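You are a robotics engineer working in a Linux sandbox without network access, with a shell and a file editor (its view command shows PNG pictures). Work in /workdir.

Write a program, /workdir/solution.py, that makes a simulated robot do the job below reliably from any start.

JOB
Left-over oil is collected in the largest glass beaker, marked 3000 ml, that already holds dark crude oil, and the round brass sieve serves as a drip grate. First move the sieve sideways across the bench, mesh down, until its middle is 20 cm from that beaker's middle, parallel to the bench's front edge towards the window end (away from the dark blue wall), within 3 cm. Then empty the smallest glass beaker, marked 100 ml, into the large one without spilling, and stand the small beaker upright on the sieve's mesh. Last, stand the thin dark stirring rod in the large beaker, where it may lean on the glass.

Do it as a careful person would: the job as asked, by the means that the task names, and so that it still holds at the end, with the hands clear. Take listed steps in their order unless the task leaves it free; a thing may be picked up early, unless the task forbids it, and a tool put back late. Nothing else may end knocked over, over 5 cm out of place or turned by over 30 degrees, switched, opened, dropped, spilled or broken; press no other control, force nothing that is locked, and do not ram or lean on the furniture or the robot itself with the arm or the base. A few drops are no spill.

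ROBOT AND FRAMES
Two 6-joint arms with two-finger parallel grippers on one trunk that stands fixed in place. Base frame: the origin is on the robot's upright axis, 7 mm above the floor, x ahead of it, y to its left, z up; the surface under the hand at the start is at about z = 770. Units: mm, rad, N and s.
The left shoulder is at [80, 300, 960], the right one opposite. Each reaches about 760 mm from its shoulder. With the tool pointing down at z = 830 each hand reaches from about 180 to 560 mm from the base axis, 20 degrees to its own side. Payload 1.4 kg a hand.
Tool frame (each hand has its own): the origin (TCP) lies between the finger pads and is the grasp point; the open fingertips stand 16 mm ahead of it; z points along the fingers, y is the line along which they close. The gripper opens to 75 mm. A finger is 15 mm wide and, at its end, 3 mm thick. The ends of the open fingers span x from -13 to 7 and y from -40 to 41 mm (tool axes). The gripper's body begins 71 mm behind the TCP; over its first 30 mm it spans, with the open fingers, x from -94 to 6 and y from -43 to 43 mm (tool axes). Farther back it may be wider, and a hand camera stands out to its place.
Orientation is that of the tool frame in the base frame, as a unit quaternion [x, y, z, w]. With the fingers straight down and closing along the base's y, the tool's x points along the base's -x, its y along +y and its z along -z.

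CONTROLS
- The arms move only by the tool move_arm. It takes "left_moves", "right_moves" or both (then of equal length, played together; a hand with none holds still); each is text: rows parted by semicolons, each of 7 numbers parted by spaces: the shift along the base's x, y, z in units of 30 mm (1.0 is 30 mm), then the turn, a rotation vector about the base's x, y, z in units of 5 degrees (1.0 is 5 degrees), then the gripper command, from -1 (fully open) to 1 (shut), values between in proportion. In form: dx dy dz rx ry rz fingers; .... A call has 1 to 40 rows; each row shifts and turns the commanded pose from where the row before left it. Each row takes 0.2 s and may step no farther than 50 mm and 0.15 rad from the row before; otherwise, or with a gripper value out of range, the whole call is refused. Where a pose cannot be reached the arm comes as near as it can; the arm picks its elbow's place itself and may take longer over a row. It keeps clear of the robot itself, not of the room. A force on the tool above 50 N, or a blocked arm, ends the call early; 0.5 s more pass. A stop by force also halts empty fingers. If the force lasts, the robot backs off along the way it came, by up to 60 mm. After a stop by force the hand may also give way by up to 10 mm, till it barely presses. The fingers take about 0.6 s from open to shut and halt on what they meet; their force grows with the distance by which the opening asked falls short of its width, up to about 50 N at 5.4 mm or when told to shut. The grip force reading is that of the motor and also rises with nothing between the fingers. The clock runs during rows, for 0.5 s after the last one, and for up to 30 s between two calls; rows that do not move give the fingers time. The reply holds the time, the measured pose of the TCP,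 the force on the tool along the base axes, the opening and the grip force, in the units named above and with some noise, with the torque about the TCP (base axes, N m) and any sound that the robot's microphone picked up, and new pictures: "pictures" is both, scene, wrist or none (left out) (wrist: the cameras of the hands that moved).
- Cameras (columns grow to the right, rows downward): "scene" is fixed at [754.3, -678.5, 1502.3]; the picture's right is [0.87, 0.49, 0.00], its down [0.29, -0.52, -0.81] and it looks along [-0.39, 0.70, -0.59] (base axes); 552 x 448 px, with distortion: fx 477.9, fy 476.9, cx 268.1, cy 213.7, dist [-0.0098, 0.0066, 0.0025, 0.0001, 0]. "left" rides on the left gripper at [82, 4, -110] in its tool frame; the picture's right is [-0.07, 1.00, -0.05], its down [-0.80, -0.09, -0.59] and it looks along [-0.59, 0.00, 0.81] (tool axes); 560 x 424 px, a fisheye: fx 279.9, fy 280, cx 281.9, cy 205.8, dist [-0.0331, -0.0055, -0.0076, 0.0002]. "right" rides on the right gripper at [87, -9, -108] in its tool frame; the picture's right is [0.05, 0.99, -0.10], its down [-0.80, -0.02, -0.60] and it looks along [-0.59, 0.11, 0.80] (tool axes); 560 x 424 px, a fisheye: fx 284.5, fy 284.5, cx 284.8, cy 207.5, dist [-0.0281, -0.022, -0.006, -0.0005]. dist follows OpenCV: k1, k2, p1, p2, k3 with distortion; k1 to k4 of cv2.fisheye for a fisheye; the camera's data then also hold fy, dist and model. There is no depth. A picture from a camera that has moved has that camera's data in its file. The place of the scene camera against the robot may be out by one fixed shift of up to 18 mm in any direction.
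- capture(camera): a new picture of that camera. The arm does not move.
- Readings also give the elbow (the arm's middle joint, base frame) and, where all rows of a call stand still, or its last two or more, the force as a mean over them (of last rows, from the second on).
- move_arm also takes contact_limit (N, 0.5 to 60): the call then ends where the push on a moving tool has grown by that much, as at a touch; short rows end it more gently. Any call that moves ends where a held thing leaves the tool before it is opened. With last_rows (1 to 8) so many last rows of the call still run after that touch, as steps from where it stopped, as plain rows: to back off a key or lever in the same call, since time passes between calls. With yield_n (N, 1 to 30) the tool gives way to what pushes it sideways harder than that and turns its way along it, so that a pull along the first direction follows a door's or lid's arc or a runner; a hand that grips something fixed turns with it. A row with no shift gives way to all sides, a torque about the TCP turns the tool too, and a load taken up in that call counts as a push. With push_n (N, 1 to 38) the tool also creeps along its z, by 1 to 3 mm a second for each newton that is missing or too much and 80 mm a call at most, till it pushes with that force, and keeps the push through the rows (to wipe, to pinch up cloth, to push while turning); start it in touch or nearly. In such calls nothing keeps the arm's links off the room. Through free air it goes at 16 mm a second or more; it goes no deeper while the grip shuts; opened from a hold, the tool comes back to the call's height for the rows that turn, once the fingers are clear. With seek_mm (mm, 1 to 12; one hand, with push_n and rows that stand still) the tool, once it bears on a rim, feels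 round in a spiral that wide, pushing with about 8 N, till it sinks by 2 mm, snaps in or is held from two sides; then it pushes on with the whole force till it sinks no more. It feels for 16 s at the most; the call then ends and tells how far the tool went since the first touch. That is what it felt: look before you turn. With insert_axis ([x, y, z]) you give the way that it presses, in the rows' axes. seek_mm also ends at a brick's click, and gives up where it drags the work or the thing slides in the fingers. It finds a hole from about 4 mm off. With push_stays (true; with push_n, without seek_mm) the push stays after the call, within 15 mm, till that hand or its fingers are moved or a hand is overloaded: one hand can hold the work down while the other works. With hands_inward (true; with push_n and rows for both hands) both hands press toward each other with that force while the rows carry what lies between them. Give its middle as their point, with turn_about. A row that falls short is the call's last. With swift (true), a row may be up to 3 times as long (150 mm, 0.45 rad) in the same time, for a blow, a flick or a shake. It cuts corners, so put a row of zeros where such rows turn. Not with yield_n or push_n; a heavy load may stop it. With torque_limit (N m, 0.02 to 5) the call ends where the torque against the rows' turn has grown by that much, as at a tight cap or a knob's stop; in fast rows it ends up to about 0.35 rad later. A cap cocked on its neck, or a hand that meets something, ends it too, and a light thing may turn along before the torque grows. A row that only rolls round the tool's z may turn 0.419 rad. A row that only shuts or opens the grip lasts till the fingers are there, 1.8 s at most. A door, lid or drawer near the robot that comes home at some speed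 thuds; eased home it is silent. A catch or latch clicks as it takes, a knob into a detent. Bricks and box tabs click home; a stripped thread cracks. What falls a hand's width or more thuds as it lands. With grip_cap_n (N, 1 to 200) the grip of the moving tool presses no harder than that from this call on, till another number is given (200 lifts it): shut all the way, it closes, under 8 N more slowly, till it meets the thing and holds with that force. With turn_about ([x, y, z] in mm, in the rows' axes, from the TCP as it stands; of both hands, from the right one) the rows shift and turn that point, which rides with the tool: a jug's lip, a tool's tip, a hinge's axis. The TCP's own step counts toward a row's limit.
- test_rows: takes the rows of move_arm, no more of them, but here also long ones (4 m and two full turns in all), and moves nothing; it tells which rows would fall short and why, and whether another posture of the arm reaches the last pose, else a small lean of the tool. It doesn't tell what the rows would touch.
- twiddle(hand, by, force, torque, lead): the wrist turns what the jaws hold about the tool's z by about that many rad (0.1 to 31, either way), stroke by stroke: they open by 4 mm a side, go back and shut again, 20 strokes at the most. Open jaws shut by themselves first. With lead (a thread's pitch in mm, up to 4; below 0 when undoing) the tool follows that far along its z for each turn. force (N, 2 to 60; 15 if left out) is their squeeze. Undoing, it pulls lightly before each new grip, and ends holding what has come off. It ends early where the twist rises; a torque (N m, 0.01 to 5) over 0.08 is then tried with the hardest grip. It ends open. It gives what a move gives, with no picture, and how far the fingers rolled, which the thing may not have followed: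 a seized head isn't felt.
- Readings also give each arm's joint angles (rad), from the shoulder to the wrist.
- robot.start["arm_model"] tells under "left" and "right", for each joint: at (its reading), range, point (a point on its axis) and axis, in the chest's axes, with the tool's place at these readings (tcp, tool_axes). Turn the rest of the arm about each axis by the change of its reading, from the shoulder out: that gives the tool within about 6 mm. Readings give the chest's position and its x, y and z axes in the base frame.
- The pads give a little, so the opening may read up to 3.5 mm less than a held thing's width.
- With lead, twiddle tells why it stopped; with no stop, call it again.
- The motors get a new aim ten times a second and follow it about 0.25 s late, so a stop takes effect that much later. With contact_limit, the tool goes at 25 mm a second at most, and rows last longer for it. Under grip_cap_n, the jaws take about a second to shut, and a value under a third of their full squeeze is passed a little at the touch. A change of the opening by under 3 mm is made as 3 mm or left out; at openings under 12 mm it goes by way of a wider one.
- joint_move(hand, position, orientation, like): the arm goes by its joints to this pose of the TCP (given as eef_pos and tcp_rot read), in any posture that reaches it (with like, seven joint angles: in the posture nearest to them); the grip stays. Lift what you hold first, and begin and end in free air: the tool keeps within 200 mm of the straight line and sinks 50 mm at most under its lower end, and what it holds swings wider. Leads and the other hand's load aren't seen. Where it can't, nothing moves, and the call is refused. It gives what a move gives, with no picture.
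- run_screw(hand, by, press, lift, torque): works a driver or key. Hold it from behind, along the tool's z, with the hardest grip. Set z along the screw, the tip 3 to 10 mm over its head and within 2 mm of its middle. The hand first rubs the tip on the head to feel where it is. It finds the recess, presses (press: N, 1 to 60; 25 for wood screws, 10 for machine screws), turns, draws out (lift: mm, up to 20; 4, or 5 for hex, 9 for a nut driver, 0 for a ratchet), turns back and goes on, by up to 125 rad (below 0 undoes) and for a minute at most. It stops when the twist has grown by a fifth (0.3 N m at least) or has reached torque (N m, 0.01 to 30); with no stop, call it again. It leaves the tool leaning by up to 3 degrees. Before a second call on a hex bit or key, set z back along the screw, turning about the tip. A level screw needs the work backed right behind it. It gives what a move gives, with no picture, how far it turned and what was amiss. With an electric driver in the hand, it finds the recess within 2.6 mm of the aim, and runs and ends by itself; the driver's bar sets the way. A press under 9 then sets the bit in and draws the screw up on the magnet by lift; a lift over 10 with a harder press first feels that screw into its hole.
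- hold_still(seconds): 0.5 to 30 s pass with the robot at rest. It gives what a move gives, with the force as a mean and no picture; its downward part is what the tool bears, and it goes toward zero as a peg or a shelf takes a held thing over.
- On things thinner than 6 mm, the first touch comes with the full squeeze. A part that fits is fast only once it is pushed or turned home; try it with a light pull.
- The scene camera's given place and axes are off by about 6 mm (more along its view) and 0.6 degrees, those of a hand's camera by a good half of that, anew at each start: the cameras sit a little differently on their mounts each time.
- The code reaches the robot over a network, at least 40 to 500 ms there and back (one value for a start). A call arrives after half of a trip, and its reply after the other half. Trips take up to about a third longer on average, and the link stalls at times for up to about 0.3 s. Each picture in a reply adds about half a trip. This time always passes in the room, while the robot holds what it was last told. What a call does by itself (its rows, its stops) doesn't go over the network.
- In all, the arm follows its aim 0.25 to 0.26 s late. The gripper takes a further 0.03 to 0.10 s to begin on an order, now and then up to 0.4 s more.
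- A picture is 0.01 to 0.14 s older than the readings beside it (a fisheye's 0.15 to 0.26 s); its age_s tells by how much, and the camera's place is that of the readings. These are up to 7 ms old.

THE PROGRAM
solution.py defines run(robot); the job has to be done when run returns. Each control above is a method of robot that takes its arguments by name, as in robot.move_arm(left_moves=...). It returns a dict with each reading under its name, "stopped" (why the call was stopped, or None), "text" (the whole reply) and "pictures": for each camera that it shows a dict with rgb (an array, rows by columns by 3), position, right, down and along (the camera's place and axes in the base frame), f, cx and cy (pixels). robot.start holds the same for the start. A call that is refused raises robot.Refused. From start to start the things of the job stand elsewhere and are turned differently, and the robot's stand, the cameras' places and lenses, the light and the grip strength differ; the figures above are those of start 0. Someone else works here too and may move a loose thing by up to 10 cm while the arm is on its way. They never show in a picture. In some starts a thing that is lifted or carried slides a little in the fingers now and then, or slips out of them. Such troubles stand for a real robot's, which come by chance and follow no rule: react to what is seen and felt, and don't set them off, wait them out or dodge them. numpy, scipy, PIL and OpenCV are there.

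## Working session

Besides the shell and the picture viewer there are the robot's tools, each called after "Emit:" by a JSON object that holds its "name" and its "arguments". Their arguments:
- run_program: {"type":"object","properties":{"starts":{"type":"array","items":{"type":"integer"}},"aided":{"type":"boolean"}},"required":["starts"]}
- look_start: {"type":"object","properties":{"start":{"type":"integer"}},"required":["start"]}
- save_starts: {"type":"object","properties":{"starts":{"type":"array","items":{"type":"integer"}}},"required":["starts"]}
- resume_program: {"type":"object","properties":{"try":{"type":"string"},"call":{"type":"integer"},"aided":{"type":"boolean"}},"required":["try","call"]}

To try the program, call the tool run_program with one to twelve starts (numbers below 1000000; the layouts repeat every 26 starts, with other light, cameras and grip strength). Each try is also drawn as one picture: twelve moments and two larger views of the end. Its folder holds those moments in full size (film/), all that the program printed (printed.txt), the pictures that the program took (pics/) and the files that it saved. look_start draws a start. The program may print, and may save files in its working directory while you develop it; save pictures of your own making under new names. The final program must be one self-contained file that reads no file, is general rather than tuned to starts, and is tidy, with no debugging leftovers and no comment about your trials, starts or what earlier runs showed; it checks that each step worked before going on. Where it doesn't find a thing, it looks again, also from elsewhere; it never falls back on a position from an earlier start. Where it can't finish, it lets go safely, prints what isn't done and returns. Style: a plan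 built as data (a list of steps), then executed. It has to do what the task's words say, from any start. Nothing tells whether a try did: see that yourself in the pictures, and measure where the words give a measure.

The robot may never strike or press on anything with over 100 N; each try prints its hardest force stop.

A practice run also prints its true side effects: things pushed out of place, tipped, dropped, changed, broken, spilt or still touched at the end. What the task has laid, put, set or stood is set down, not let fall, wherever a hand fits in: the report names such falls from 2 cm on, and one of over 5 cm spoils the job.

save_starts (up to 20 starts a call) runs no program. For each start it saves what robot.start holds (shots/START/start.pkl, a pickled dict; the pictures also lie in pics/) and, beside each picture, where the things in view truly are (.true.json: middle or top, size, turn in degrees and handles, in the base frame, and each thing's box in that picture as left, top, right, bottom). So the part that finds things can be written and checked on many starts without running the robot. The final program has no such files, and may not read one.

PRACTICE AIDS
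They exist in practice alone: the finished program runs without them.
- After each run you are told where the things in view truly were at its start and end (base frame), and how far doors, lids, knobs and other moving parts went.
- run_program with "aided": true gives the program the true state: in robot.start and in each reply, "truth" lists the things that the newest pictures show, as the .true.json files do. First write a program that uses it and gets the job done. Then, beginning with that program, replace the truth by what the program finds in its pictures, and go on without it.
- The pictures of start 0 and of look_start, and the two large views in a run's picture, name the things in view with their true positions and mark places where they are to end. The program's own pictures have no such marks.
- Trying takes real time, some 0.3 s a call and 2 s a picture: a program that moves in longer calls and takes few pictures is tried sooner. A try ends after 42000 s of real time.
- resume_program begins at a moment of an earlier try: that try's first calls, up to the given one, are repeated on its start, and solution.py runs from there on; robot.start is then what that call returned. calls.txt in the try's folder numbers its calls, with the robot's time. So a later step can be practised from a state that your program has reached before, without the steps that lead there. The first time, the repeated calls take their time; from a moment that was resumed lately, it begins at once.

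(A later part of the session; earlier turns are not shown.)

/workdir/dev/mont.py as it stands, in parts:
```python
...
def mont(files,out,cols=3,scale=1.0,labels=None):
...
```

Emit:
{"name": "run_program", "arguments": {"starts": [520,521,522,523,524,525,526,527,528,529,530,531]}}

```text
start 520: the program ran to its end; ended at 324 s after 177 calls; force stops 0; side effects: none; picture: runs/022_start520/film.png
truly, at the start (base frame, mm): test sieve middle [387.0, -76.0, 791.0], turned -96.0 degrees; long bench filter stretch top [481.0, 119.0, 770.0], turned -96.0 degrees; glass beaker middle [451.0, -320.0, 804.0], turned -180.0 degrees; glass beaker middle [537.0, -184.0, 869.0], turned -36.0 degrees; tarry glass rod middle [344.0, -257.0, 773.0], turned -96.0 degrees; chemical jar middle [386.0, -443.0, 830.0], turned 113.0 degrees; sample bottle middle [618.0, 463.0, 820.0], turned -167.0 degrees; glass beaker middle [814.0, 383.0, 877.0], turned -76.0 degrees; separating funnel stopcock middle [783.0, 386.0, 1046.0], turned to 0.0 degrees (shut 0.0, open 90.0); glass beaker middle [802.0, 170.0, 855.0], turned -126.0 degrees
truly, at the end (base frame, mm): test sieve middle [557.0, 13.0, 791.0], turned -78.0 degrees; long bench filter stretch top [481.0, 119.0, 770.0], turned -96.0 degrees; glass beaker middle [564.0, 14.0, 808.0], turned -148.0 degrees; glass beaker middle [537.0, -184.0, 869.0], turned -36.0 degrees; tarry glass rod middle [537.0, -184.0, 843.0], turned -81.0 degrees; chemical jar middle [386.0, -443.0, 830.0], turned 113.0 degrees
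truly, parts that move: separating funnel stopcock turns from 0 (shut) to 90 (open) degrees: 0 at the start, 0 to 0 on the way, 0 at the end; corner filter stand ring screw turns from 0 (shut) to 360 (open) degrees: 0 at the start, 0 to 0 on the way, 0 at the end
The job is done.

start 521: the program ran to its end; ended at 291 s after 139 calls; force stops 0; side effects: none; picture: runs/022_start521/film.png
truly, at the start (base frame, mm): test sieve middle [435.0, -6.0, 851.0], turned -78.0 degrees; long bench filter stretch top [478.0, 228.0, 828.0], turned -84.0 degrees; glass beaker middle [555.0, -244.0, 865.0], turned -119.0 degrees; glass beaker middle [606.0, -72.0, 933.0], turned -24.0 degrees; tarry glass rod middle [422.0, -191.0, 832.0], turned -84.0 degrees; sample bottle middle [575.0, -418.0, 882.0], turned -75.0 degrees; sample bottle middle [501.0, 583.0, 882.0], turned -34.0 degrees; glass beaker middle [797.0, 355.0, 919.0], turned -114.0 degrees; middle filter stand middle [815.0, 357.0, 1168.0], turned -84.0 degrees; big oil bottle middle [657.0, -606.0, 1026.0], turned -88.0 degrees
truly, at the end (base frame, mm): test sieve middle [581.0, 128.0, 851.0], turned -66.0 degrees; long bench filter stretch top [478.0, 228.0, 828.0], turned -84.0 degrees; glass beaker middle [584.0, 127.0, 869.0], turned -86.0 degrees; glass beaker middle [606.0, -72.0, 933.0], turned -23.0 degrees; tarry glass rod middle [606.0, -72.0, 906.0], turned 40.0 degrees; sample bottle middle [575.0, -418.0, 882.0], turned -75.0 degrees; sample bottle middle [501.0, 583.0, 882.0], turned -34.0 degrees
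The job is done.

start 522: the program ran to its end; ended at 332 s after 165 calls; force stops 0; side effects: none; picture: runs/022_start522/film.png
truly, at the start (base frame, mm): test sieve middle [393.0, -71.0, 847.0], turned -95.0 degrees; long bench filter stretch top [490.0, 142.0, 824.0], turned -97.0 degrees; glass beaker middle [464.0, -330.0, 861.0], turned 112.0 degrees; glass beaker middle [544.0, -177.0, 929.0], turned -37.0 degrees; tarry glass rod middle [339.0, -250.0, 827.0], turned -97.0 degrees; wash bottle middle [374.0, -504.0, 930.0], turned 124.0 degrees; sample bottle middle [667.0, -321.0, 878.0], turned 154.0 degrees; big oil bottle middle [482.0, -688.0, 1020.0], turned -93.0 degrees; glass beaker middle [827.0, 191.0, 914.0], turned -127.0 degrees
truly, at the end (base frame, mm): test sieve middle [573.0, 21.0, 847.0], turned -76.0 degrees; long bench filter stretch top [490.0, 142.0, 824.0], turned -97.0 degrees; glass beaker middle [578.0, 21.0, 865.0], turned 141.0 degrees; glass beaker middle [544.0, -177.0, 929.0], turned -37.0 degrees; tarry glass rod middle [554.0, -184.0, 904.0], turned 107.0 degrees; wash bottle middle [374.0, -504.0, 930.0], turned 124.0 degrees; big oil bottle middle [482.0, -688.0, 1020.0], turned -93.0 degrees; hose stand first clamp screw middle [239.0, 749.0, 878.0], turned to -0.0 degrees (shut 0.0, open 360.0)
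truly, parts that move: hose stand first clamp screw turns from 0 (shut) to 360 (open) degrees: -0 at the start, -0 to -0 on the way, -0 at the end; corner filter stand ring screw turns from 0 (shut) to 360 (open) degrees: 0 at the start, 0 to 0 on the way, 0 at the end
The job is done.

start 523: the program ran to its end; ended at 330 s after 136 calls; force stops 0; side effects: none; picture: runs/022_start523/film.png
truly, at the start (base frame, mm): test sieve middle [433.0, -21.0, 812.0], turned -85.0 degrees; long bench filter stretch top [489.0, 190.0, 790.0], turned -85.0 degrees; glass beaker middle [565.0, -262.0, 825.0], turned 47.0 degrees; glass beaker middle [603.0, -100.0, 891.0], turned -25.0 degrees; tarry glass rod middle [426.0, -209.0, 793.0], turned -85.0 degrees; chemical jar middle [720.0, -357.0, 851.0], turned 33.0 degrees; glass beaker middle [798.0, 303.0, 877.0], turned -115.0 degrees; middle filter stand middle [815.0, 304.0, 1115.0], turned -85.0 degrees; glass beaker middle [768.0, 517.0, 899.0], turned -65.0 degrees; big oil bottle middle [643.0, -615.0, 979.0], turned -88.0 degrees; separating funnel stopcock middle [736.0, 514.0, 1069.0], turned to 0.0 degrees (shut 0.0, open 90.0)
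truly, at the end (base frame, mm): test sieve middle [591.0, 99.0, 812.0], turned -57.0 degrees; long bench filter stretch top [489.0, 190.0, 790.0], turned -85.0 degrees; glass beaker middle [594.0, 100.0, 829.0], turned 76.0 degrees; glass beaker middle [603.0, -100.0, 891.0], turned -25.0 degrees; tarry glass rod middle [604.0, -96.0, 867.0], turned 49.0 degrees
truly, parts that move: separating funnel stopcock turns from 0 (shut) to 90 (open) degrees: 0 at the start, 0 to 0 on the way, 0 at the end; corner filter stand ring screw turns from 0 (shut) to 360 (open) degrees: 0 at the start, 0 to 0 on the way, 0 at the end
The job is done.

start 524: the program ran to its end; ended at 293 s after 130 calls; force stops 0; side effects: none; picture: runs/022_start524/film.png
truly, at the start (base frame, mm): test sieve middle [426.0, -79.0, 848.0], turned -91.0 degrees; long bench filter stretch top [509.0, 147.0, 825.0], turned -92.0 degrees; glass beaker middle [513.0, -326.0, 862.0], turned -71.0 degrees; glass beaker middle [593.0, -168.0, 930.0], turned -32.0 degrees; tarry glass rod middle [394.0, -260.0, 828.0], turned -92.0 degrees; reagent bottle middle [483.0, 529.0, 920.0], turned -99.0 degrees
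truly, at the end (base frame, mm): test sieve middle [608.0, 31.0, 848.0], turned -55.0 degrees; long bench filter stretch top [509.0, 147.0, 825.0], turned -92.0 degrees; glass beaker middle [611.0, 30.0, 866.0], turned -38.0 degrees; glass beaker middle [593.0, -168.0, 930.0], turned -32.0 degrees; tarry glass rod middle [587.0, -173.0, 905.0], turned 25.0 degrees; reagent bottle middle [483.0, 529.0, 920.0], turned -99.0 degrees
truly, parts that move: separating funnel stopcock turns from 0 (shut) to 90 (open) degrees: 0 at the start, 0 to 0 on the way, 0 at the end; hose stand first clamp screw turns from 0 (shut) to 360 (open) degrees: -0 at the start, -0 to -0 on the way, -0 at the end
The job is done.

start 525: the program ran to its end; ended at 323 s after 175 calls; force stops 0; side effects: none; picture: runs/022_start525/film.png
truly, at the start (base frame, mm): test sieve middle [388.0, -19.0, 829.0], turned -80.0 degrees; long bench filter stretch top [438.0, 204.0, 806.0], turned -85.0 degrees; glass beaker middle [507.0, -267.0, 843.0], turned 26.0 degrees; glass beaker middle [558.0, -95.0, 910.0], turned -25.0 degrees; tarry glass rod middle [374.0, -210.0, 810.0], turned -85.0 degrees; reagent bottle middle [595.0, -431.0, 899.0], turned 162.0 degrees; wash bottle middle [369.0, 544.0, 912.0], turned 78.0 degrees; reagent bottle cap middle [595.0, -431.0, 986.0], turned 162.0 degrees; glass beaker middle [757.0, 323.0, 896.0], turned -115.0 degrees; middle filter stand middle [775.0, 325.0, 1143.0], turned -85.0 degrees; glass beaker middle [725.0, 544.0, 919.0], turned -65.0 degrees; big oil bottle middle [593.0, -629.0, 1002.0], turned -79.0 degrees; separating funnel stopcock middle [692.0, 541.0, 1096.0], turned to 0.0 degrees (shut 0.0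, open 90.0)
truly, at the end (base frame, mm): test sieve middle [546.0, 105.0, 829.0], turned -52.0 degrees; long bench filter stretch top [438.0, 204.0, 806.0], turned -85.0 degrees; glass beaker middle [547.0, 106.0, 847.0], turned 61.0 degrees; glass beaker middle [558.0, -95.0, 910.0], turned -25.0 degrees; tarry glass rod middle [558.0, -95.0, 883.0], turned -54.0 degrees; wash bottle middle [369.0, 544.0, 912.0], turned 78.0 degrees; reagent bottle cap middle [595.0, -431.0, 986.0], turned 162.0 degrees; reagent bottle middle [595.0, -431.0, 899.0], turned 162.0 degrees; separating funnel stopcock middle [692.0, 541.0, 1096.0], turned to 0.0 degrees (shut 0.0, open 90.0)
truly, parts that move: separating funnel stopcock turns from 0 (shut) to 90 (open) degrees: 0 at the start, 0 to 0 on the way, 0 at the end; corner filter stand ring screw turns from 0 (shut) to 360 (open) degrees: 0 at the start, 0 to 0 on the way, 0 at the end
The job is done.

start 526: the program ran to its end; ended at 311 s after 130 calls; force stops 0; side effects: none; picture: runs/022_start526/film.png
truly, at the start (base frame, mm): test sieve middle [446.0, -32.0, 796.0], turned -92.0 degrees; long bench filter stretch top [526.0, 170.0, 774.0], turned -92.0 degrees; glass beaker middle [524.0, -284.0, 809.0], turned -1.0 degrees; glass beaker middle [605.0, -130.0, 874.0], turned -32.0 degrees; tarry glass rod middle [416.0, -217.0, 777.0], turned -92.0 degrees; big oil bottle middle [582.0, -630.0, 962.0], turned -90.0 degrees
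truly, at the end (base frame, mm): test sieve middle [608.0, 68.0, 796.0], turned -80.0 degrees; long bench filter stretch top [526.0, 170.0, 774.0], turned -92.0 degrees; glass beaker middle [613.0, 71.0, 813.0], turned 32.0 degrees; glass beaker middle [605.0, -130.0, 874.0], turned -32.0 degrees; tarry glass rod middle [607.0, -119.0, 850.0], turned 52.0 degrees
truly, parts that move: separating funnel stopcock turns from 0 (shut) to 90 (open) degrees: 0 at the start, 0 to 0 on the way, 0 at the end; corner filter stand ring screw turns from 0 (shut) to 360 (open) degrees: 0 at the start, 0 to 0 on the way, 0 at the end
The job is done.

start 527: the program ran to its end; ended at 349 s after 161 calls; force stops 0; side effects: none; picture: runs/022_start527/film.png
truly, at the start (base frame, mm): test sieve middle [533.0, 88.0, 808.0], turned -83.0 degrees; long bench filter stretch top [581.0, 301.0, 786.0], turned -83.0 degrees; glass beaker middle [677.0, -141.0, 822.0], turned 112.0 degrees; glass beaker middle [705.0, 15.0, 887.0], turned -23.0 degrees; tarry glass rod middle [531.0, -100.0, 790.0], turned -83.0 degrees; foam tray middle [711.0, -356.0, 613.0], turned -77.0 degrees; big oil bottle middle [756.0, -481.0, 975.0], turned -81.0 degrees
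truly, at the end (base frame, mm): test sieve middle [674.0, 212.0, 808.0], turned -65.0 degrees; long bench filter stretch top [581.0, 301.0, 786.0], turned -83.0 degrees; glass beaker middle [677.0, 211.0, 826.0], turned 155.0 degrees; glass beaker middle [705.0, 15.0, 887.0], turned -23.0 degrees; tarry glass rod middle [708.0, 10.0, 862.0], turned 1.0 degrees
truly, parts that move: separating funnel stopcock turns from 0 (shut) to 90 (open) degrees: 0 at the start, 0 to 0 on the way, 0 at the end
The job is done.

start 528: the program ran to its end; ended at 299 s after 139 calls; force stops 0; side effects: none; picture: runs/022_start528/film.png
truly, at the start (base frame, mm): test sieve middle [456.0, -31.0, 802.0], turned -87.0 degrees; long bench filter stretch top [517.0, 177.0, 780.0], turned -87.0 degrees; glass beaker middle [588.0, -263.0, 815.0], turned 106.0 degrees; glass beaker middle [622.0, -114.0, 880.0], turned -27.0 degrees; tarry glass rod middle [443.0, -217.0, 784.0], turned -87.0 degrees; glass beaker middle [826.0, 279.0, 866.0], turned -117.0 degrees; big oil bottle middle [642.0, -623.0, 967.0], turned -83.0 degrees; glass beaker middle [803.0, 492.0, 888.0], turned -67.0 degrees
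truly, at the end (base frame, mm): test sieve middle [614.0, 84.0, 802.0], turned -61.0 degrees; long bench filter stretch top [517.0, 177.0, 780.0], turned -87.0 degrees; glass beaker middle [614.0, 84.0, 819.0], turned 142.0 degrees; glass beaker middle [622.0, -114.0, 880.0], turned -27.0 degrees; tarry glass rod middle [629.0, -113.0, 856.0], turned 30.0 degrees
truly, parts that move: separating funnel stopcock turns from 0 (shut) to 90 (open) degrees: 0 at the start, 0 to 0 on the way, 0 at the end; corner filter stand ring screw turns from 0 (shut) to 360 (open) degrees: 0 at the start, 0 to 0 on the way, 0 at the end
The job is done.

start 529: the program ran to its end; ended at 338 s after 129 calls; force stops 0; side effects: none; picture: runs/022_start529/film.png
truly, at the start (base frame, mm): test sieve middle [444.0, 19.0, 824.0], turned -92.0 degrees; long bench filter stretch top [524.0, 213.0, 801.0], turned -93.0 degrees; glass beaker middle [544.0, -253.0, 837.0], turned 35.0 degrees; glass beaker middle [601.0, -95.0, 904.0], turned -33.0 degrees; tarry glass rod middle [407.0, -182.0, 805.0], turned -93.0 degrees; specimen jar middle [688.0, -285.0, 866.0], turned -149.0 degrees; big oil bottle middle [580.0, -625.0, 994.0], turned -94.0 degrees
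truly, at the end (base frame, mm): test sieve middle [607.0, 106.0, 824.0], turned -76.0 degrees; long bench filter stretch top [524.0, 213.0, 801.0], turned -93.0 degrees; glass beaker middle [610.0, 103.0, 841.0], turned 66.0 degrees; glass beaker middle [601.0, -95.0, 904.0], turned -33.0 degrees; tarry glass rod middle [601.0, -95.0, 877.0], turned 60.0 degrees
truly, parts that move: corner filter stand ring screw turns from 0 (shut) to 360 (open) degrees: 0 at the start, 0 to 0 on the way, 0 at the end
The job is done.

start 530: the program ran to its end; ended at 540 s after 250 calls; force stops 0; side effects: none; picture: runs/022_start530/film.png
truly, at the start (base frame, mm): test sieve middle [539.0, 130.0, 810.0], turned -52.0 degrees; long bench filter stretch top [468.0, 337.0, 787.0], turned -52.0 degrees; glass beaker middle [775.0, -6.0, 823.0], turned 116.0 degrees; glass beaker middle [724.0, 158.0, 888.0], turned 8.0 degrees; tarry glass rod middle [636.0, -31.0, 791.0], turned -52.0 degrees; reagent bottle middle [267.0, 582.0, 878.0], turned -110.0 degrees; glass beaker middle [663.0, 602.0, 874.0], turned -82.0 degrees; middle filter stand middle [677.0, 612.0, 1113.0], turned -52.0 degrees; glass beaker middle [832.0, 411.0, 862.0], turned -82.0 degrees
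truly, at the end (base frame, mm): test sieve middle [605.0, 315.0, 810.0], turned -21.0 degrees; long bench filter stretch top [468.0, 337.0, 787.0], turned -52.0 degrees; glass beaker middle [609.0, 317.0, 827.0], turned 146.0 degrees; glass beaker middle [724.0, 158.0, 888.0], turned 8.0 degrees; tarry glass rod middle [724.0, 159.0, 865.0], turned 51.0 degrees; reagent bottle middle [267.0, 582.0, 878.0], turned -110.0 degrees; separating funnel stopcock middle [495.0, 744.0, 1067.0], turned to 0.0 degrees (shut 0.0, open 90.0); filter funnel middle [658.0, 600.0, 1118.0], turned -52.0 degrees
truly, parts that move: separating funnel stopcock turns from 0 (shut) to 90 (open) degrees: 0 at the start, 0 to 0 on the way, 0 at the end; middle filter stand ring screw turns from 0 (shut) to 360 (open) degrees: 0 at the start, 0 to 0 on the way, 0 at the end
The job is done.

start 531: the program ran to its end; ended at 310 s after 130 calls; force stops 0; side effects: none; picture: runs/022_start531/film.png
truly, at the start (base frame, mm): test sieve middle [415.0, 9.0, 849.0], turned -92.0 degrees; glass beaker middle [518.0, -252.0, 863.0], turned -78.0 degrees; glass beaker middle [570.0, -88.0, 931.0], turned -31.0 degrees; tarry glass rod middle [372.0, -182.0, 829.0], turned -91.0 degrees; sample bottle middle [702.0, -269.0, 880.0], turned -58.0 degrees; big oil bottle middle [543.0, -613.0, 1022.0], turned -87.0 degrees; glass beaker middle [815.0, 307.0, 916.0], turned -121.0 degrees; middle filter stand middle [833.0, 307.0, 1165.0], turned -91.0 degrees
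truly, at the end (base frame, mm): test sieve middle [574.0, 111.0, 849.0], turned -77.0 degrees; long bench filter stretch top [483.0, 224.0, 826.0], turned -91.0 degrees; glass beaker middle [576.0, 111.0, 867.0], turned -38.0 degrees; glass beaker middle [570.0, -88.0, 931.0], turned -31.0 degrees; tarry glass rod middle [570.0, -88.0, 903.0], turned 59.0 degrees; big oil bottle middle [543.0, -613.0, 1022.0], turned -87.0 degrees
The job is done.
```

```bash
cd /workdir && cat > dev/measure.py <<'E'
import math,sys
def m(s,sieve,large,turn,small,rod,bench):
    a=math.radians(turn+180); d=(math.cos(a),math.sin(a))
    g=(large[0]+200*d[0],large[1]+200*d[1])
    print(s,"sieve miss %.0f"%math.dist(g,sieve),"| small off sieve middle %.0f"%math.dist(small,sieve),"| rod off large %.0f, %.0f over bench"%(math.dist(rod[:2],large),rod[2]-bench))
for l in sys.stdin:
    v=list(map(float,l.split()))
    if v: m(int(v[0]),v[1:3],v[3:5],v[5],v[6:8],v[8:11],v[11])
E
python3 dev/measure.py <<'E'
520 557 13 537 -184 -96 564 14 537 -184 843 770
521 581 128 606 -72 -84 584 127 606 -72 906 828
522 573 21 544 -177 -97 578 21 554 -184 904 824
523 591 99 603 -100 -85 594 100 604 -96 867 790
524 608 31 593 -168 -92 611 30 587 -173 905 825
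525 546 105 558 -95 -85 547 106 558 -95 883 806
526 608 68 605 -130 -92 613 71 607 -119 850 774
527 674 212 705 15 -83 677 211 708 10 862 786
528 614 84 622 -114 -87 614 84 629 -113 856 780
529 607 106 601 -95 -93 610 103 601 -95 877 801
530 605 315 724 158 -52 609 317 724 159 865 787
531 574 111 570 -88 -91 576 111 570 -88 903 826
E
ls runs/022_start520 runs/022_start520/film; cat dev/afterpour.py; cat runs/022_*/printed.txt | sort | uniq -c
```

```text
520 sieve miss 2 | small off sieve middle 7 | rod off large 0, 73 over bench
521 sieve miss 4 | small off sieve middle 3 | rod off large 0, 78 over bench
522 sieve miss 5 | small off sieve middle 5 | rod off large 12, 80 over bench
523 sieve miss 5 | small off sieve middle 3 | rod off large 4, 77 over bench
524 sieve miss 8 | small off sieve middle 3 | rod off large 8, 80 over bench
525 sieve miss 5 | small off sieve middle 1 | rod off large 0, 77 over bench
526 sieve miss 4 | small off sieve middle 6 | rod off large 11, 76 over bench
527 sieve miss 7 | small off sieve middle 3 | rod off large 6, 76 over bench
528 sieve miss 3 | small off sieve middle 0 | rod off large 7, 76 over bench
529 sieve miss 5 | small off sieve middle 4 | rod off large 0, 76 over bench
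530 sieve miss 4 | small off sieve middle 4 | rod off large 1, 78 over bench
531 sieve miss 1 | small off sieve middle 2 | rod off large 0, 77 over bench
runs/022_start520:
calls.txt
film
film.png
pics
printed.txt
solution.py

runs/022_start520/film:
00_0s.png
01_25s.png
02_60s.png
03_83s.png
04_107s.png
05_127s.png
06_153s.png
07_185s.png
08_215s.png
09_254s.png
10_284s.png
11_324s.png
from looks import *
ims=[];lab=[]
for d in sys.argv[1:]:
    c=[l for l in load_looks(d) if len(l['views'])==2]
    if not c: continue
    v=c[-1]['views'][0]; ims.append(show(v,(),(v.arm.tool.p-10*UP,60),220)); lab.append(d.split('start')[1])
mont(ims,'/workdir/view/m.png',6,1,lab)
     12 The job is done.
```

View /workdir/runs/022_start520/film.png

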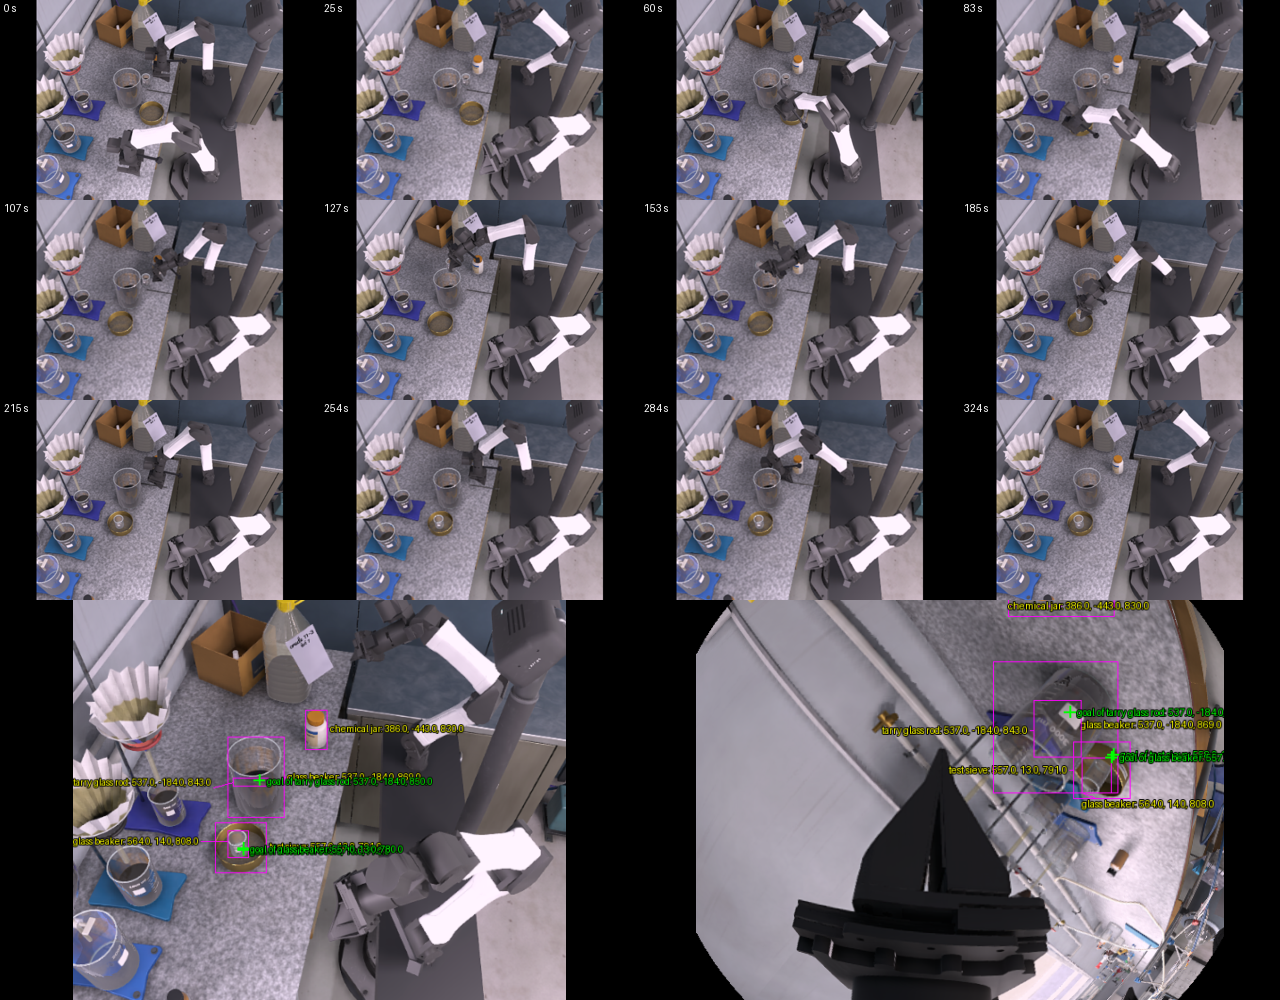

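```bash
cd /workdir && cut -c1-90 runs/022_start523/calls.txt | sed -n 55,110p; ls runs/022_start523/pics | grep png | tr '\n' ' '; cat dev/mont.py
```

```text
55 126.2 s hold_still
56 126.6 s capture
57 127.0 s capture
58 127.5 s capture
59 135.3 s move_arm
60 136.7 s hold_still
61 137.0 s capture
62 137.4 s capture
63 137.9 s capture
64 141.8 s move_arm
65 145.4 s move_arm
66 147.6 s move_arm
67 150.0 s move_arm
68 157.9 s move_arm
69 159.2 s hold_still
70 159.6 s capture
71 160.1 s capture
72 160.6 s capture
73 164.3 s move_arm
74 168.9 s move_arm
75 173.7 s move_arm
76 178.3 s move_arm
77 182.9 s move_arm
78 188.7 s move_arm
79 194.7 s move_arm
80 199.5 s hold_still
81 206.3 s move_arm
82 213.1 s move_arm
83 214.4 s hold_still
84 214.8 s capture
85 223.1 s move_arm
86 224.4 s hold_still
87 224.7 s capture
88 225.2 s capture
89 225.7 s capture
90 228.8 s move_arm
91 232.0 s move_arm
92 233.0 s move_arm
93 234.1 s move_arm
94 235.1 s move_arm
95 236.1 s move_arm
96 237.7 s move_arm
97 241.9 s move_arm
98 249.1 s move_arm
99 250.4 s hold_still
100 250.7 s capture
101 251.2 s capture
102 251.6 s capture
103 262.1 s move_arm
104 263.4 s hold_still
105 263.7 s capture
106 264.2 s capture
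107 264.7 s capture
108 268.1 s move_arm
109 271.2 s move_arm
110 272.2 s move_arm
000_left.png 000_right.png 000_scene.png 005_left.png 006_right.png 010_left.png 011_right.png 015_left.png 016_right.png 020_left.png 021_right.png 025_left.png 026_right.png 028_scene.png 032_scene.png 033_left.png 034_right.png 038_scene.png 039_left.png 040_right.png 048_scene.png 049_left.png 050_right.png 070_scene.png 071_left.png 072_right.png 076_scene.png 077_left.png 078_right.png 087_scene.png 088_left.png 089_right.png 106_right.png 110_scene.png 111_left.png 112_right.png 125_scene.png 126_left.png 127_right.png 130_scene.png 131_left.png 132_right.png 145_scene.png 146_left.png 147_right.png 163_scene.png 164_left.png 165_right.png import cv2,sys,numpy as np
def mont(files,out,cols=3,scale=1.0,labels=None):
    ims=[cv2.imread(f) if isinstance(f,str) else f for f in files]
    h=max(i.shape[0] for i in ims);w=max(i.shape[1] for i in ims)
    rows=(len(ims)+cols-1)//cols
    M=np.zeros((rows*h,cols*w,3),np.uint8)
    for k,i in enumerate(ims):
        i=i.copy()
        if labels: cv2.putText(i,str(labels[k]),(5,20),0,0.7,(0,255,255),2)
        M[k//cols*h:k//cols*h+i.shape[0],k%cols*w:k%cols*w+i.shape[1]]=i
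    if scale!=1: M=cv2.resize(M,None,fx=scale,fy=scale,interpolation=cv2.INTER_AREA if scale<1 else cv2.INTER_CUBIC)
    cv2.imwrite(out,M)
if __name__=='__main__':
    cam=sys.argv[1]; ss=sys.argv[2:]
    mont([f'shots/{s}/pics/000_{cam}.png' for s in ss],'view/m.png',labels=ss)
```

```bash
cd /workdir && cat > dev/emptied.py <<'E'
import sys,glob,os,cv2,numpy as np
from mont import mont
ims=[];lab=[]
for d in sys.argv[1:]:
    P={int(os.path.basename(f).split('_')[0]):f for f in glob.glob(d+'/pics/*.png')}
    lone=[n for n in sorted(P) if n>30 and n-1 not in P and n+1 not in P and 'scene' not in P[n]]
    if not lone: print(d,'none'); continue
    n=lone[-1]; cam=P[n].split('_')[-1]
    b=max(k for k in P if k<n and P[k].endswith(cam))
    for k,t in ((b,'pre'),(n,'post')):
        ims.append(cv2.imread(P[k])[90:310,170:400]); lab.append(d.split('start')[1]+' '+t)
mont(ims,'/workdir/view/m.png',6,1,lab)
E
cd dev && python3 emptied.py ../runs/022_*
```

```text
(no output)
```

View /workdir/view/m.png

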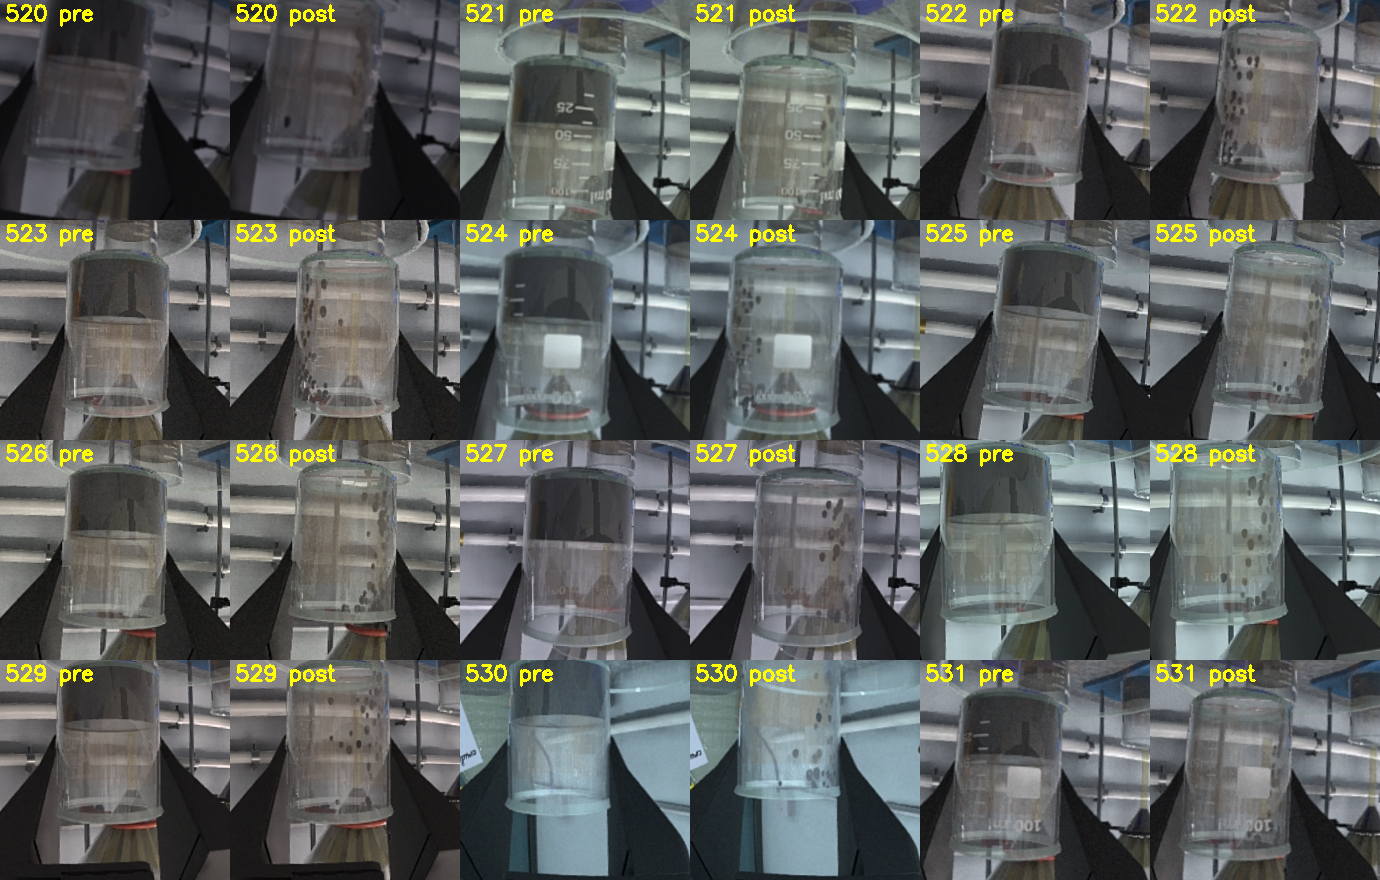

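```bash
cd /workdir; cd dev && sed -i 's/\[90:310,170:400\]/[30:330,170:400]/' emptied.py && python3 emptied.py ../runs/022_start530 ../runs/022_start520 ../runs/022_start529 && cp ../view/m.png ../view/e530.png
```

```text
(no output)
```

View /workdir/view/e530.png

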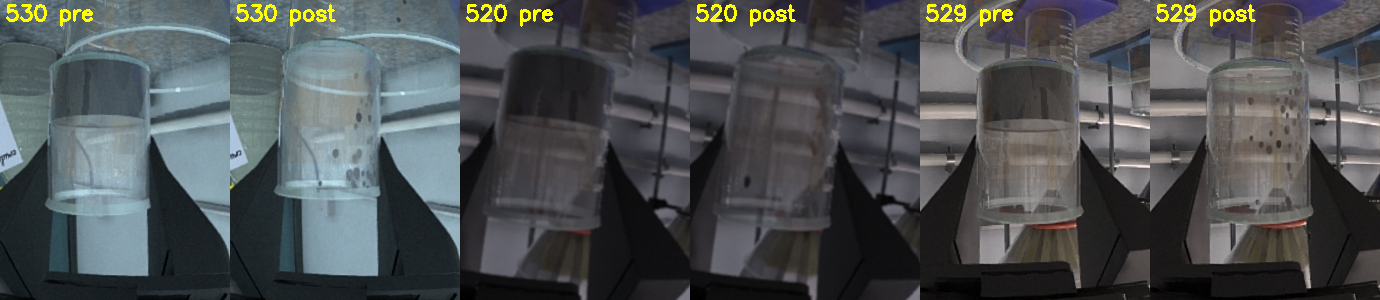

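Emit:
{"name": "run_program", "arguments": {"starts": [532,533,534,535,536,537,538,539,540,541,542,543]}}

```text
start 532: the program ran to its end; ended at 361 s after 175 calls; force stops 0; side effects: none; picture: runs/023_start532/film.png
truly, at the start (base frame, mm): test sieve middle [385.0, -73.0, 795.0], turned -95.0 degrees; long bench filter stretch top [476.0, 124.0, 773.0], turned -95.0 degrees; glass beaker middle [452.0, -324.0, 808.0], turned 154.0 degrees; glass beaker middle [537.0, -179.0, 873.0], turned -35.0 degrees; tarry glass rod middle [345.0, -255.0, 776.0], turned -95.0 degrees; sample bottle middle [568.0, 473.0, 824.0], turned 116.0 degrees; sample bottle middle [691.0, -362.0, 824.0], turned -56.0 degrees; glass beaker middle [797.0, 181.0, 859.0], turned -125.0 degrees; glass beaker middle [805.0, 394.0, 881.0], turned -75.0 degrees; separating funnel stopcock middle [773.0, 397.0, 1050.0], turned to 0.0 degrees (shut 0.0, open 90.0); middle filter stand middle [814.0, 179.0, 1096.0], turned -95.0 degrees
truly, at the end (base frame, mm): test sieve middle [567.0, 13.0, 795.0], turned -73.0 degrees; long bench filter stretch top [476.0, 124.0, 773.0], turned -95.0 degrees; glass beaker middle [571.0, 11.0, 812.0], turned -171.0 degrees; glass beaker middle [537.0, -179.0, 873.0], turned -35.0 degrees; tarry glass rod middle [540.0, -181.0, 847.0], turned -72.0 degrees; hose stand first clamp screw middle [219.0, 696.0, 824.0], turned to -0.0 degrees (shut 0.0, open 360.0)
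truly, parts that move: separating funnel stopcock turns from 0 (shut) to 90 (open) degrees: 0 at the start, 0 to 0 on the way, 0 at the end; middle filter stand ring screw turns from 0 (shut) to 360 (open) degrees: 0 at the start, 0 to 0 on the way, 0 at the end; hose stand first clamp screw turns from 0 (shut) to 360 (open) degrees: -0 at the start, -0 to -0 on the way, -0 at the end; corner filter stand ring screw turns from 0 (shut) to 360 (open) degrees: 0 at the start, 0 to 0 on the way, 0 at the end
The job is done.

start 533: the program ran to its end; ended at 336 s after 151 calls; force stops 0; side effects: none; picture: runs/023_start533/film.png
truly, at the start (base frame, mm): test sieve middle [462.0, 25.0, 829.0], turned -96.0 degrees; long bench filter stretch top [525.0, 234.0, 806.0], turned -90.0 degrees; glass beaker middle [572.0, -226.0, 842.0], turned 102.0 degrees; glass beaker middle [614.0, -71.0, 909.0], turned -30.0 degrees; tarry glass rod middle [423.0, -166.0, 810.0], turned -90.0 degrees; reagent bottle middle [566.0, -397.0, 899.0], turned 168.0 degrees; chemical jar middle [772.0, -209.0, 869.0], turned -2.0 degrees; big oil bottle middle [603.0, -600.0, 999.0], turned -85.0 degrees
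truly, at the end (base frame, mm): test sieve middle [625.0, 126.0, 829.0], turned -74.0 degrees; long bench filter stretch top [525.0, 234.0, 806.0], turned -90.0 degrees; glass beaker middle [618.0, 109.0, 846.0], turned 146.0 degrees; glass beaker middle [614.0, -71.0, 909.0], turned -30.0 degrees; tarry glass rod middle [614.0, -71.0, 882.0], turned -91.0 degrees; reagent bottle middle [566.0, -397.0, 899.0], turned 168.0 degrees
Trouble while trying to stand the rod in the large beaker: a move was stopped: stopped in row 8 (left hand): the held thing left the tool; the commanded pose is now the measured one.
The job is done.

start 534: the program ran to its end; ended at 453 s after 178 calls; force stops 0; side effects: none; picture: runs/023_start534/film.png
truly, at the start (base frame, mm): test sieve middle [461.0, 33.0, 836.0], turned -95.0 degrees; long bench filter stretch top [542.0, 232.0, 813.0], turned -91.0 degrees; glass beaker middle [586.0, -244.0, 849.0], turned 80.0 degrees; glass beaker middle [630.0, -79.0, 917.0], turned -31.0 degrees; tarry glass rod middle [434.0, -174.0, 816.0], turned -91.0 degrees; reagent bottle middle [816.0, -238.0, 907.0], turned -2.0 degrees; big oil bottle middle [631.0, -608.0, 1009.0], turned -93.0 degrees
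truly, at the end (base frame, mm): test sieve middle [641.0, 125.0, 836.0], turned -74.0 degrees; long bench filter stretch top [542.0, 232.0, 813.0], turned -91.0 degrees; glass beaker middle [628.0, 114.0, 853.0], turned 108.0 degrees; glass beaker middle [630.0, -79.0, 917.0], turned -31.0 degrees; tarry glass rod middle [636.0, -73.0, 892.0], turned 43.0 degrees
Trouble while trying to stand the rod in the large beaker: the fingers have missed the rod.
The job is done.

start 535: the program ran to its end; ended at 521 s after 261 calls; force stops 0; side effects: none; picture: runs/023_start535/film.png
truly, at the start (base frame, mm): test sieve middle [552.0, -5.0, 804.0], turned -94.0 degrees; long bench filter stretch top [639.0, 195.0, 782.0], turned -94.0 degrees; glass beaker middle [624.0, -255.0, 817.0], turned -40.0 degrees; glass beaker middle [708.0, -108.0, 882.0], turned -34.0 degrees; tarry glass rod middle [517.0, -189.0, 785.0], turned -94.0 degrees; foam tray middle [648.0, -474.0, 586.0], turned -88.0 degrees; big oil bottle middle [656.0, -607.0, 970.0], turned -99.0 degrees
truly, at the end (base frame, mm): test sieve middle [723.0, 90.0, 804.0], turned -77.0 degrees; long bench filter stretch top [639.0, 195.0, 782.0], turned -94.0 degrees; glass beaker middle [725.0, 84.0, 821.0], turned 6.0 degrees; glass beaker middle [708.0, -108.0, 882.0], turned -34.0 degrees; tarry glass rod middle [708.0, -108.0, 856.0], turned 85.0 degrees
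truly, parts that move: separating funnel stopcock turns from 0 (shut) to 90 (open) degrees: 0 at the start, 0 to 0 on the way, 0 at the end; corner filter stand ring screw turns from 0 (shut) to 360 (open) degrees: 0 at the start, 0 to 0 on the way, 0 at the end
Trouble while trying to stand the rod in the large beaker: a move was stopped: stopped in row 8 (right hand): the held thing left the tool; the commanded pose is now the measured one.
The job is done.

start 536: the program ran to its end; ended at 301 s after 132 calls; force stops 0; side effects: none; picture: runs/023_start536/film.png
truly, at the start (base frame, mm): test sieve middle [503.0, -22.0, 809.0], turned -95.0 degrees; long bench filter stretch top [595.0, 175.0, 787.0], turned -95.0 degrees; glass beaker middle [596.0, -283.0, 822.0], turned 93.0 degrees; glass beaker middle [655.0, -129.0, 887.0], turned -35.0 degrees; tarry glass rod middle [462.0, -204.0, 790.0], turned -95.0 degrees; big oil bottle middle [592.0, -624.0, 974.0], turned -93.0 degrees
truly, at the end (base frame, mm): test sieve middle [681.0, 68.0, 809.0], turned -77.0 degrees; long bench filter stretch top [595.0, 175.0, 787.0], turned -95.0 degrees; glass beaker middle [663.0, 56.0, 826.0], turned 122.0 degrees; glass beaker middle [655.0, -129.0, 887.0], turned -35.0 degrees; tarry glass rod middle [652.0, -127.0, 863.0], turned -10.0 degrees
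truly, parts that move: separating funnel stopcock turns from 0 (shut) to 90 (open) degrees: 0 at the start, 0 to 0 on the way, 0 at the end; corner filter stand ring screw turns from 0 (shut) to 360 (open) degrees: 0 at the start, 0 to 0 on the way, 0 at the end
The job is done.

start 537: the program ran to its end; ended at 375 s after 180 calls; force stops 0; side effects: none; picture: runs/023_start537/film.png
truly, at the start (base frame, mm): test sieve middle [379.0, 1.0, 818.0], turned -89.0 degrees; long bench filter stretch top [462.0, 199.0, 796.0], turned -93.0 degrees; glass beaker middle [454.0, -263.0, 832.0], turned -65.0 degrees; glass beaker middle [536.0, -110.0, 898.0], turned -33.0 degrees; tarry glass rod middle [340.0, -195.0, 799.0], turned -93.0 degrees; big oil bottle middle [495.0, -636.0, 988.0], turned -99.0 degrees; glass beaker middle [789.0, 269.0, 884.0], turned -123.0 degrees; middle filter stand middle [807.0, 268.0, 1127.0], turned -93.0 degrees; glass beaker middle [790.0, 489.0, 907.0], turned -73.0 degrees
truly, at the end (base frame, mm): test sieve middle [553.0, 85.0, 818.0], turned -59.0 degrees; long bench filter stretch top [462.0, 199.0, 796.0], turned -93.0 degrees; glass beaker middle [555.0, 83.0, 836.0], turned -45.0 degrees; glass beaker middle [536.0, -110.0, 898.0], turned -33.0 degrees; tarry glass rod middle [538.0, -111.0, 874.0], turned -60.0 degrees; big oil bottle middle [495.0, -636.0, 988.0], turned -99.0 degrees
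truly, parts that move: separating funnel stopcock turns from 0 (shut) to 90 (open) degrees: 0 at the start, 0 to 0 on the way, 0 at the end; corner filter stand ring screw turns from 0 (shut) to 360 (open) degrees: 0 at the start, 0 to 0 on the way, 0 at the end
The job is done.

start 538: the program ran to its end; ended at 298 s after 126 calls; force stops 0; side effects: none; picture: runs/023_start538/film.png
truly, at the start (base frame, mm): test sieve middle [392.0, 57.0, 827.0], turned -90.0 degrees; long bench filter stretch top [442.0, 270.0, 804.0], turned -84.0 degrees; glass beaker middle [534.0, -186.0, 840.0], turned -130.0 degrees; glass beaker middle [562.0, -25.0, 906.0], turned -24.0 degrees; tarry glass rod middle [381.0, -138.0, 807.0], turned -84.0 degrees; sample bottle middle [709.0, -288.0, 856.0], turned 90.0 degrees; glass beaker middle [755.0, 388.0, 892.0], turned -114.0 degrees; big oil bottle middle [606.0, -550.0, 996.0], turned -90.0 degrees; middle filter stand middle [773.0, 390.0, 1136.0], turned -84.0 degrees; glass beaker middle [795.0, 132.0, 880.0], turned -114.0 degrees; glass beaker middle [722.0, 605.0, 915.0], turned -64.0 degrees
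truly, at the end (base frame, mm): test sieve middle [543.0, 174.0, 827.0], turned -72.0 degrees; long bench filter stretch top [442.0, 270.0, 804.0], turned -84.0 degrees; glass beaker middle [545.0, 170.0, 844.0], turned -99.0 degrees; glass beaker middle [562.0, -25.0, 906.0], turned -24.0 degrees; tarry glass rod middle [562.0, -25.0, 879.0], turned 61.0 degrees; big oil bottle middle [606.0, -550.0, 996.0], turned -90.0 degrees
The job is done.

start 539: the program ran to its end; ended at 303 s after 130 calls; force stops 0; side effects: none; picture: runs/023_start539/film.png
truly, at the start (base frame, mm): test sieve middle [413.0, 14.0, 827.0], turned -95.0 degrees; long bench filter stretch top [484.0, 238.0, 805.0], turned -90.0 degrees; glass beaker middle [502.0, -232.0, 841.0], turned 174.0 degrees; glass beaker middle [575.0, -67.0, 907.0], turned -30.0 degrees; tarry glass rod middle [385.0, -163.0, 808.0], turned -90.0 degrees; conical flask middle [404.0, 624.0, 915.0], turned 18.0 degrees; big oil bottle middle [566.0, -587.0, 997.0], turned -88.0 degrees; glass beaker middle [807.0, 326.0, 893.0], turned -120.0 degrees; middle filter stand middle [825.0, 326.0, 1136.0], turned -90.0 degrees
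truly, at the end (base frame, mm): test sieve middle [580.0, 133.0, 827.0], turned -75.0 degrees; long bench filter stretch top [484.0, 238.0, 805.0], turned -90.0 degrees; glass beaker middle [587.0, 129.0, 845.0], turned -155.0 degrees; glass beaker middle [575.0, -67.0, 907.0], turned -30.0 degrees; tarry glass rod middle [572.0, -67.0, 883.0], turned 30.0 degrees; conical flask middle [404.0, 624.0, 915.0], turned 18.0 degrees; big oil bottle middle [566.0, -587.0, 997.0], turned -88.0 degrees
truly, parts that move: corner filter stand ring screw turns from 0 (shut) to 360 (open) degrees: 0 at the start, 0 to 0 on the way, 0 at the end
The job is done.

start 540: the program ran to its end; ended at 341 s after 128 calls; force stops 0; side effects: none; picture: runs/023_start540/film.png
truly, at the start (base frame, mm): test sieve middle [459.0, -23.0, 814.0], turned -84.0 degrees; long bench filter stretch top [535.0, 197.0, 791.0], turned -90.0 degrees; glass beaker middle [554.0, -260.0, 827.0], turned 89.0 degrees; glass beaker middle [627.0, -107.0, 893.0], turned -30.0 degrees; tarry glass rod middle [437.0, -204.0, 794.0], turned -90.0 degrees; specimen jar middle [528.0, 540.0, 856.0], turned -149.0 degrees; sample bottle cap middle [691.0, -367.0, 888.0], turned 54.0 degrees; sample bottle middle [691.0, -367.0, 842.0], turned 54.0 degrees; big oil bottle middle [615.0, -627.0, 983.0], turned -87.0 degrees
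truly, at the end (base frame, mm): test sieve middle [629.0, 91.0, 814.0], turned -63.0 degrees; long bench filter stretch top [535.0, 197.0, 791.0], turned -90.0 degrees; glass beaker middle [630.0, 89.0, 831.0], turned 119.0 degrees; glass beaker middle [627.0, -107.0, 893.0], turned -30.0 degrees; tarry glass rod middle [626.0, -107.0, 867.0], turned 14.0 degrees; specimen jar middle [528.0, 540.0, 856.0], turned -149.0 degrees
truly, parts that move: corner filter stand ring screw turns from 0 (shut) to 360 (open) degrees: 0 at the start, 0 to 0 on the way, 0 at the end
The job is done.

start 541: the program ran to its end; ended at 368 s after 174 calls; force stops 0; side effects: none; picture: runs/023_start541/film.png
truly, at the start (base frame, mm): test sieve middle [406.0, -4.0, 847.0], turned -92.0 degrees; long bench filter stretch top [465.0, 217.0, 824.0], turned -88.0 degrees; glass beaker middle [501.0, -255.0, 861.0], turned 57.0 degrees; glass beaker middle [568.0, -90.0, 929.0], turned -28.0 degrees; tarry glass rod middle [376.0, -194.0, 827.0], turned -88.0 degrees; sample bottle middle [599.0, -400.0, 878.0], turned -135.0 degrees; volumetric flask middle [751.0, -270.0, 903.0], turned 40.0 degrees; glass beaker middle [791.0, 318.0, 914.0], turned -118.0 degrees; big oil bottle middle [573.0, -618.0, 1021.0], turned -89.0 degrees; middle filter stand middle [809.0, 319.0, 1163.0], turned -88.0 degrees
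truly, at the end (base frame, mm): test sieve middle [560.0, 112.0, 847.0], turned -78.0 degrees; long bench filter stretch top [465.0, 217.0, 824.0], turned -88.0 degrees; glass beaker middle [561.0, 111.0, 865.0], turned 91.0 degrees; glass beaker middle [568.0, -90.0, 929.0], turned -28.0 degrees; tarry glass rod middle [611.0, -88.0, 927.0], turned 113.0 degrees; sample bottle middle [599.0, -400.0, 878.0], turned -135.0 degrees
truly, parts that move: corner filter stand ring screw turns from 0 (shut) to 360 (open) degrees: 0 at the start, 0 to 0 on the way, 0 at the end
The job is done.

start 542: the program ran to its end; ended at 300 s after 137 calls; force stops 0; side effects: none; picture: runs/023_start542/film.png
truly, at the start (base frame, mm): test sieve middle [441.0, -3.0, 790.0], turned -91.0 degrees; long bench filter stretch top [518.0, 200.0, 768.0], turned -91.0 degrees; glass beaker middle [540.0, -250.0, 803.0], turned -71.0 degrees; glass beaker middle [600.0, -98.0, 868.0], turned -31.0 degrees; tarry glass rod middle [414.0, -187.0, 771.0], turned -91.0 degrees; specimen jar middle [505.0, -478.0, 831.0], turned 159.0 degrees; specimen jar middle [480.0, 539.0, 831.0], turned -54.0 degrees; big oil bottle middle [592.0, -598.0, 955.0], turned -96.0 degrees; sample bottle middle [768.0, -147.0, 819.0], turned 167.0 degrees; glass beaker middle [834.0, 278.0, 854.0], turned -121.0 degrees
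truly, at the end (base frame, mm): test sieve middle [610.0, 100.0, 790.0], turned -78.0 degrees; long bench filter stretch top [518.0, 200.0, 768.0], turned -91.0 degrees; glass beaker middle [613.0, 99.0, 807.0], turned -41.0 degrees; glass beaker middle [600.0, -98.0, 868.0], turned -31.0 degrees; tarry glass rod middle [599.0, -98.0, 842.0], turned 37.0 degrees; specimen jar middle [505.0, -478.0, 831.0], turned 159.0 degrees; specimen jar middle [480.0, 539.0, 831.0], turned -54.0 degrees
truly, parts that move: separating funnel stopcock turns from 0 (shut) to 90 (open) degrees: 0 at the start, 0 to 0 on the way, 0 at the end; corner filter stand ring screw turns from 0 (shut) to 360 (open) degrees: 0 at the start, 0 to 0 on the way, 0 at the end
The job is done.

start 543: the program ran to its end; ended at 333 s after 168 calls; force stops 0; side effects: none; picture: runs/023_start543/film.png
truly, at the start (base frame, mm): test sieve middle [388.0, -44.0, 797.0], turned -89.0 degrees; long bench filter stretch top [459.0, 161.0, 775.0], turned -89.0 degrees; glass beaker middle [507.0, -289.0, 810.0], turned -165.0 degrees; glass beaker middle [550.0, -134.0, 875.0], turned -29.0 degrees; tarry glass rod middle [366.0, -229.0, 778.0], turned -89.0 degrees; sample bottle middle [389.0, 512.0, 826.0], turned 180.0 degrees; glass beaker middle [772.0, 250.0, 861.0], turned -119.0 degrees; glass beaker middle [759.0, 464.0, 883.0], turned -69.0 degrees; separating funnel stopcock middle [727.0, 463.0, 1052.0], turned to 0.0 degrees (shut 0.0, open 90.0); middle filter stand middle [790.0, 250.0, 1098.0], turned -89.0 degrees; big oil bottle middle [558.0, -643.0, 962.0], turned -95.0 degrees
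truly, at the end (base frame, mm): test sieve middle [552.0, 65.0, 797.0], turned -65.0 degrees; long bench filter stretch top [459.0, 161.0, 775.0], turned -89.0 degrees; glass beaker middle [555.0, 64.0, 814.0], turned -131.0 degrees; glass beaker middle [550.0, -134.0, 875.0], turned -29.0 degrees; tarry glass rod middle [549.0, -134.0, 849.0], turned -57.0 degrees; sample bottle middle [389.0, 512.0, 826.0], turned 180.0 degrees
truly, parts that move: separating funnel stopcock turns from 0 (shut) to 90 (open) degrees: 0 at the start, 0 to 0 on the way, 0 at the end; corner filter stand ring screw turns from 0 (shut) to 360 (open) degrees: 0 at the start, 0 to 0 on the way, 0 at the end
The job is done.
```

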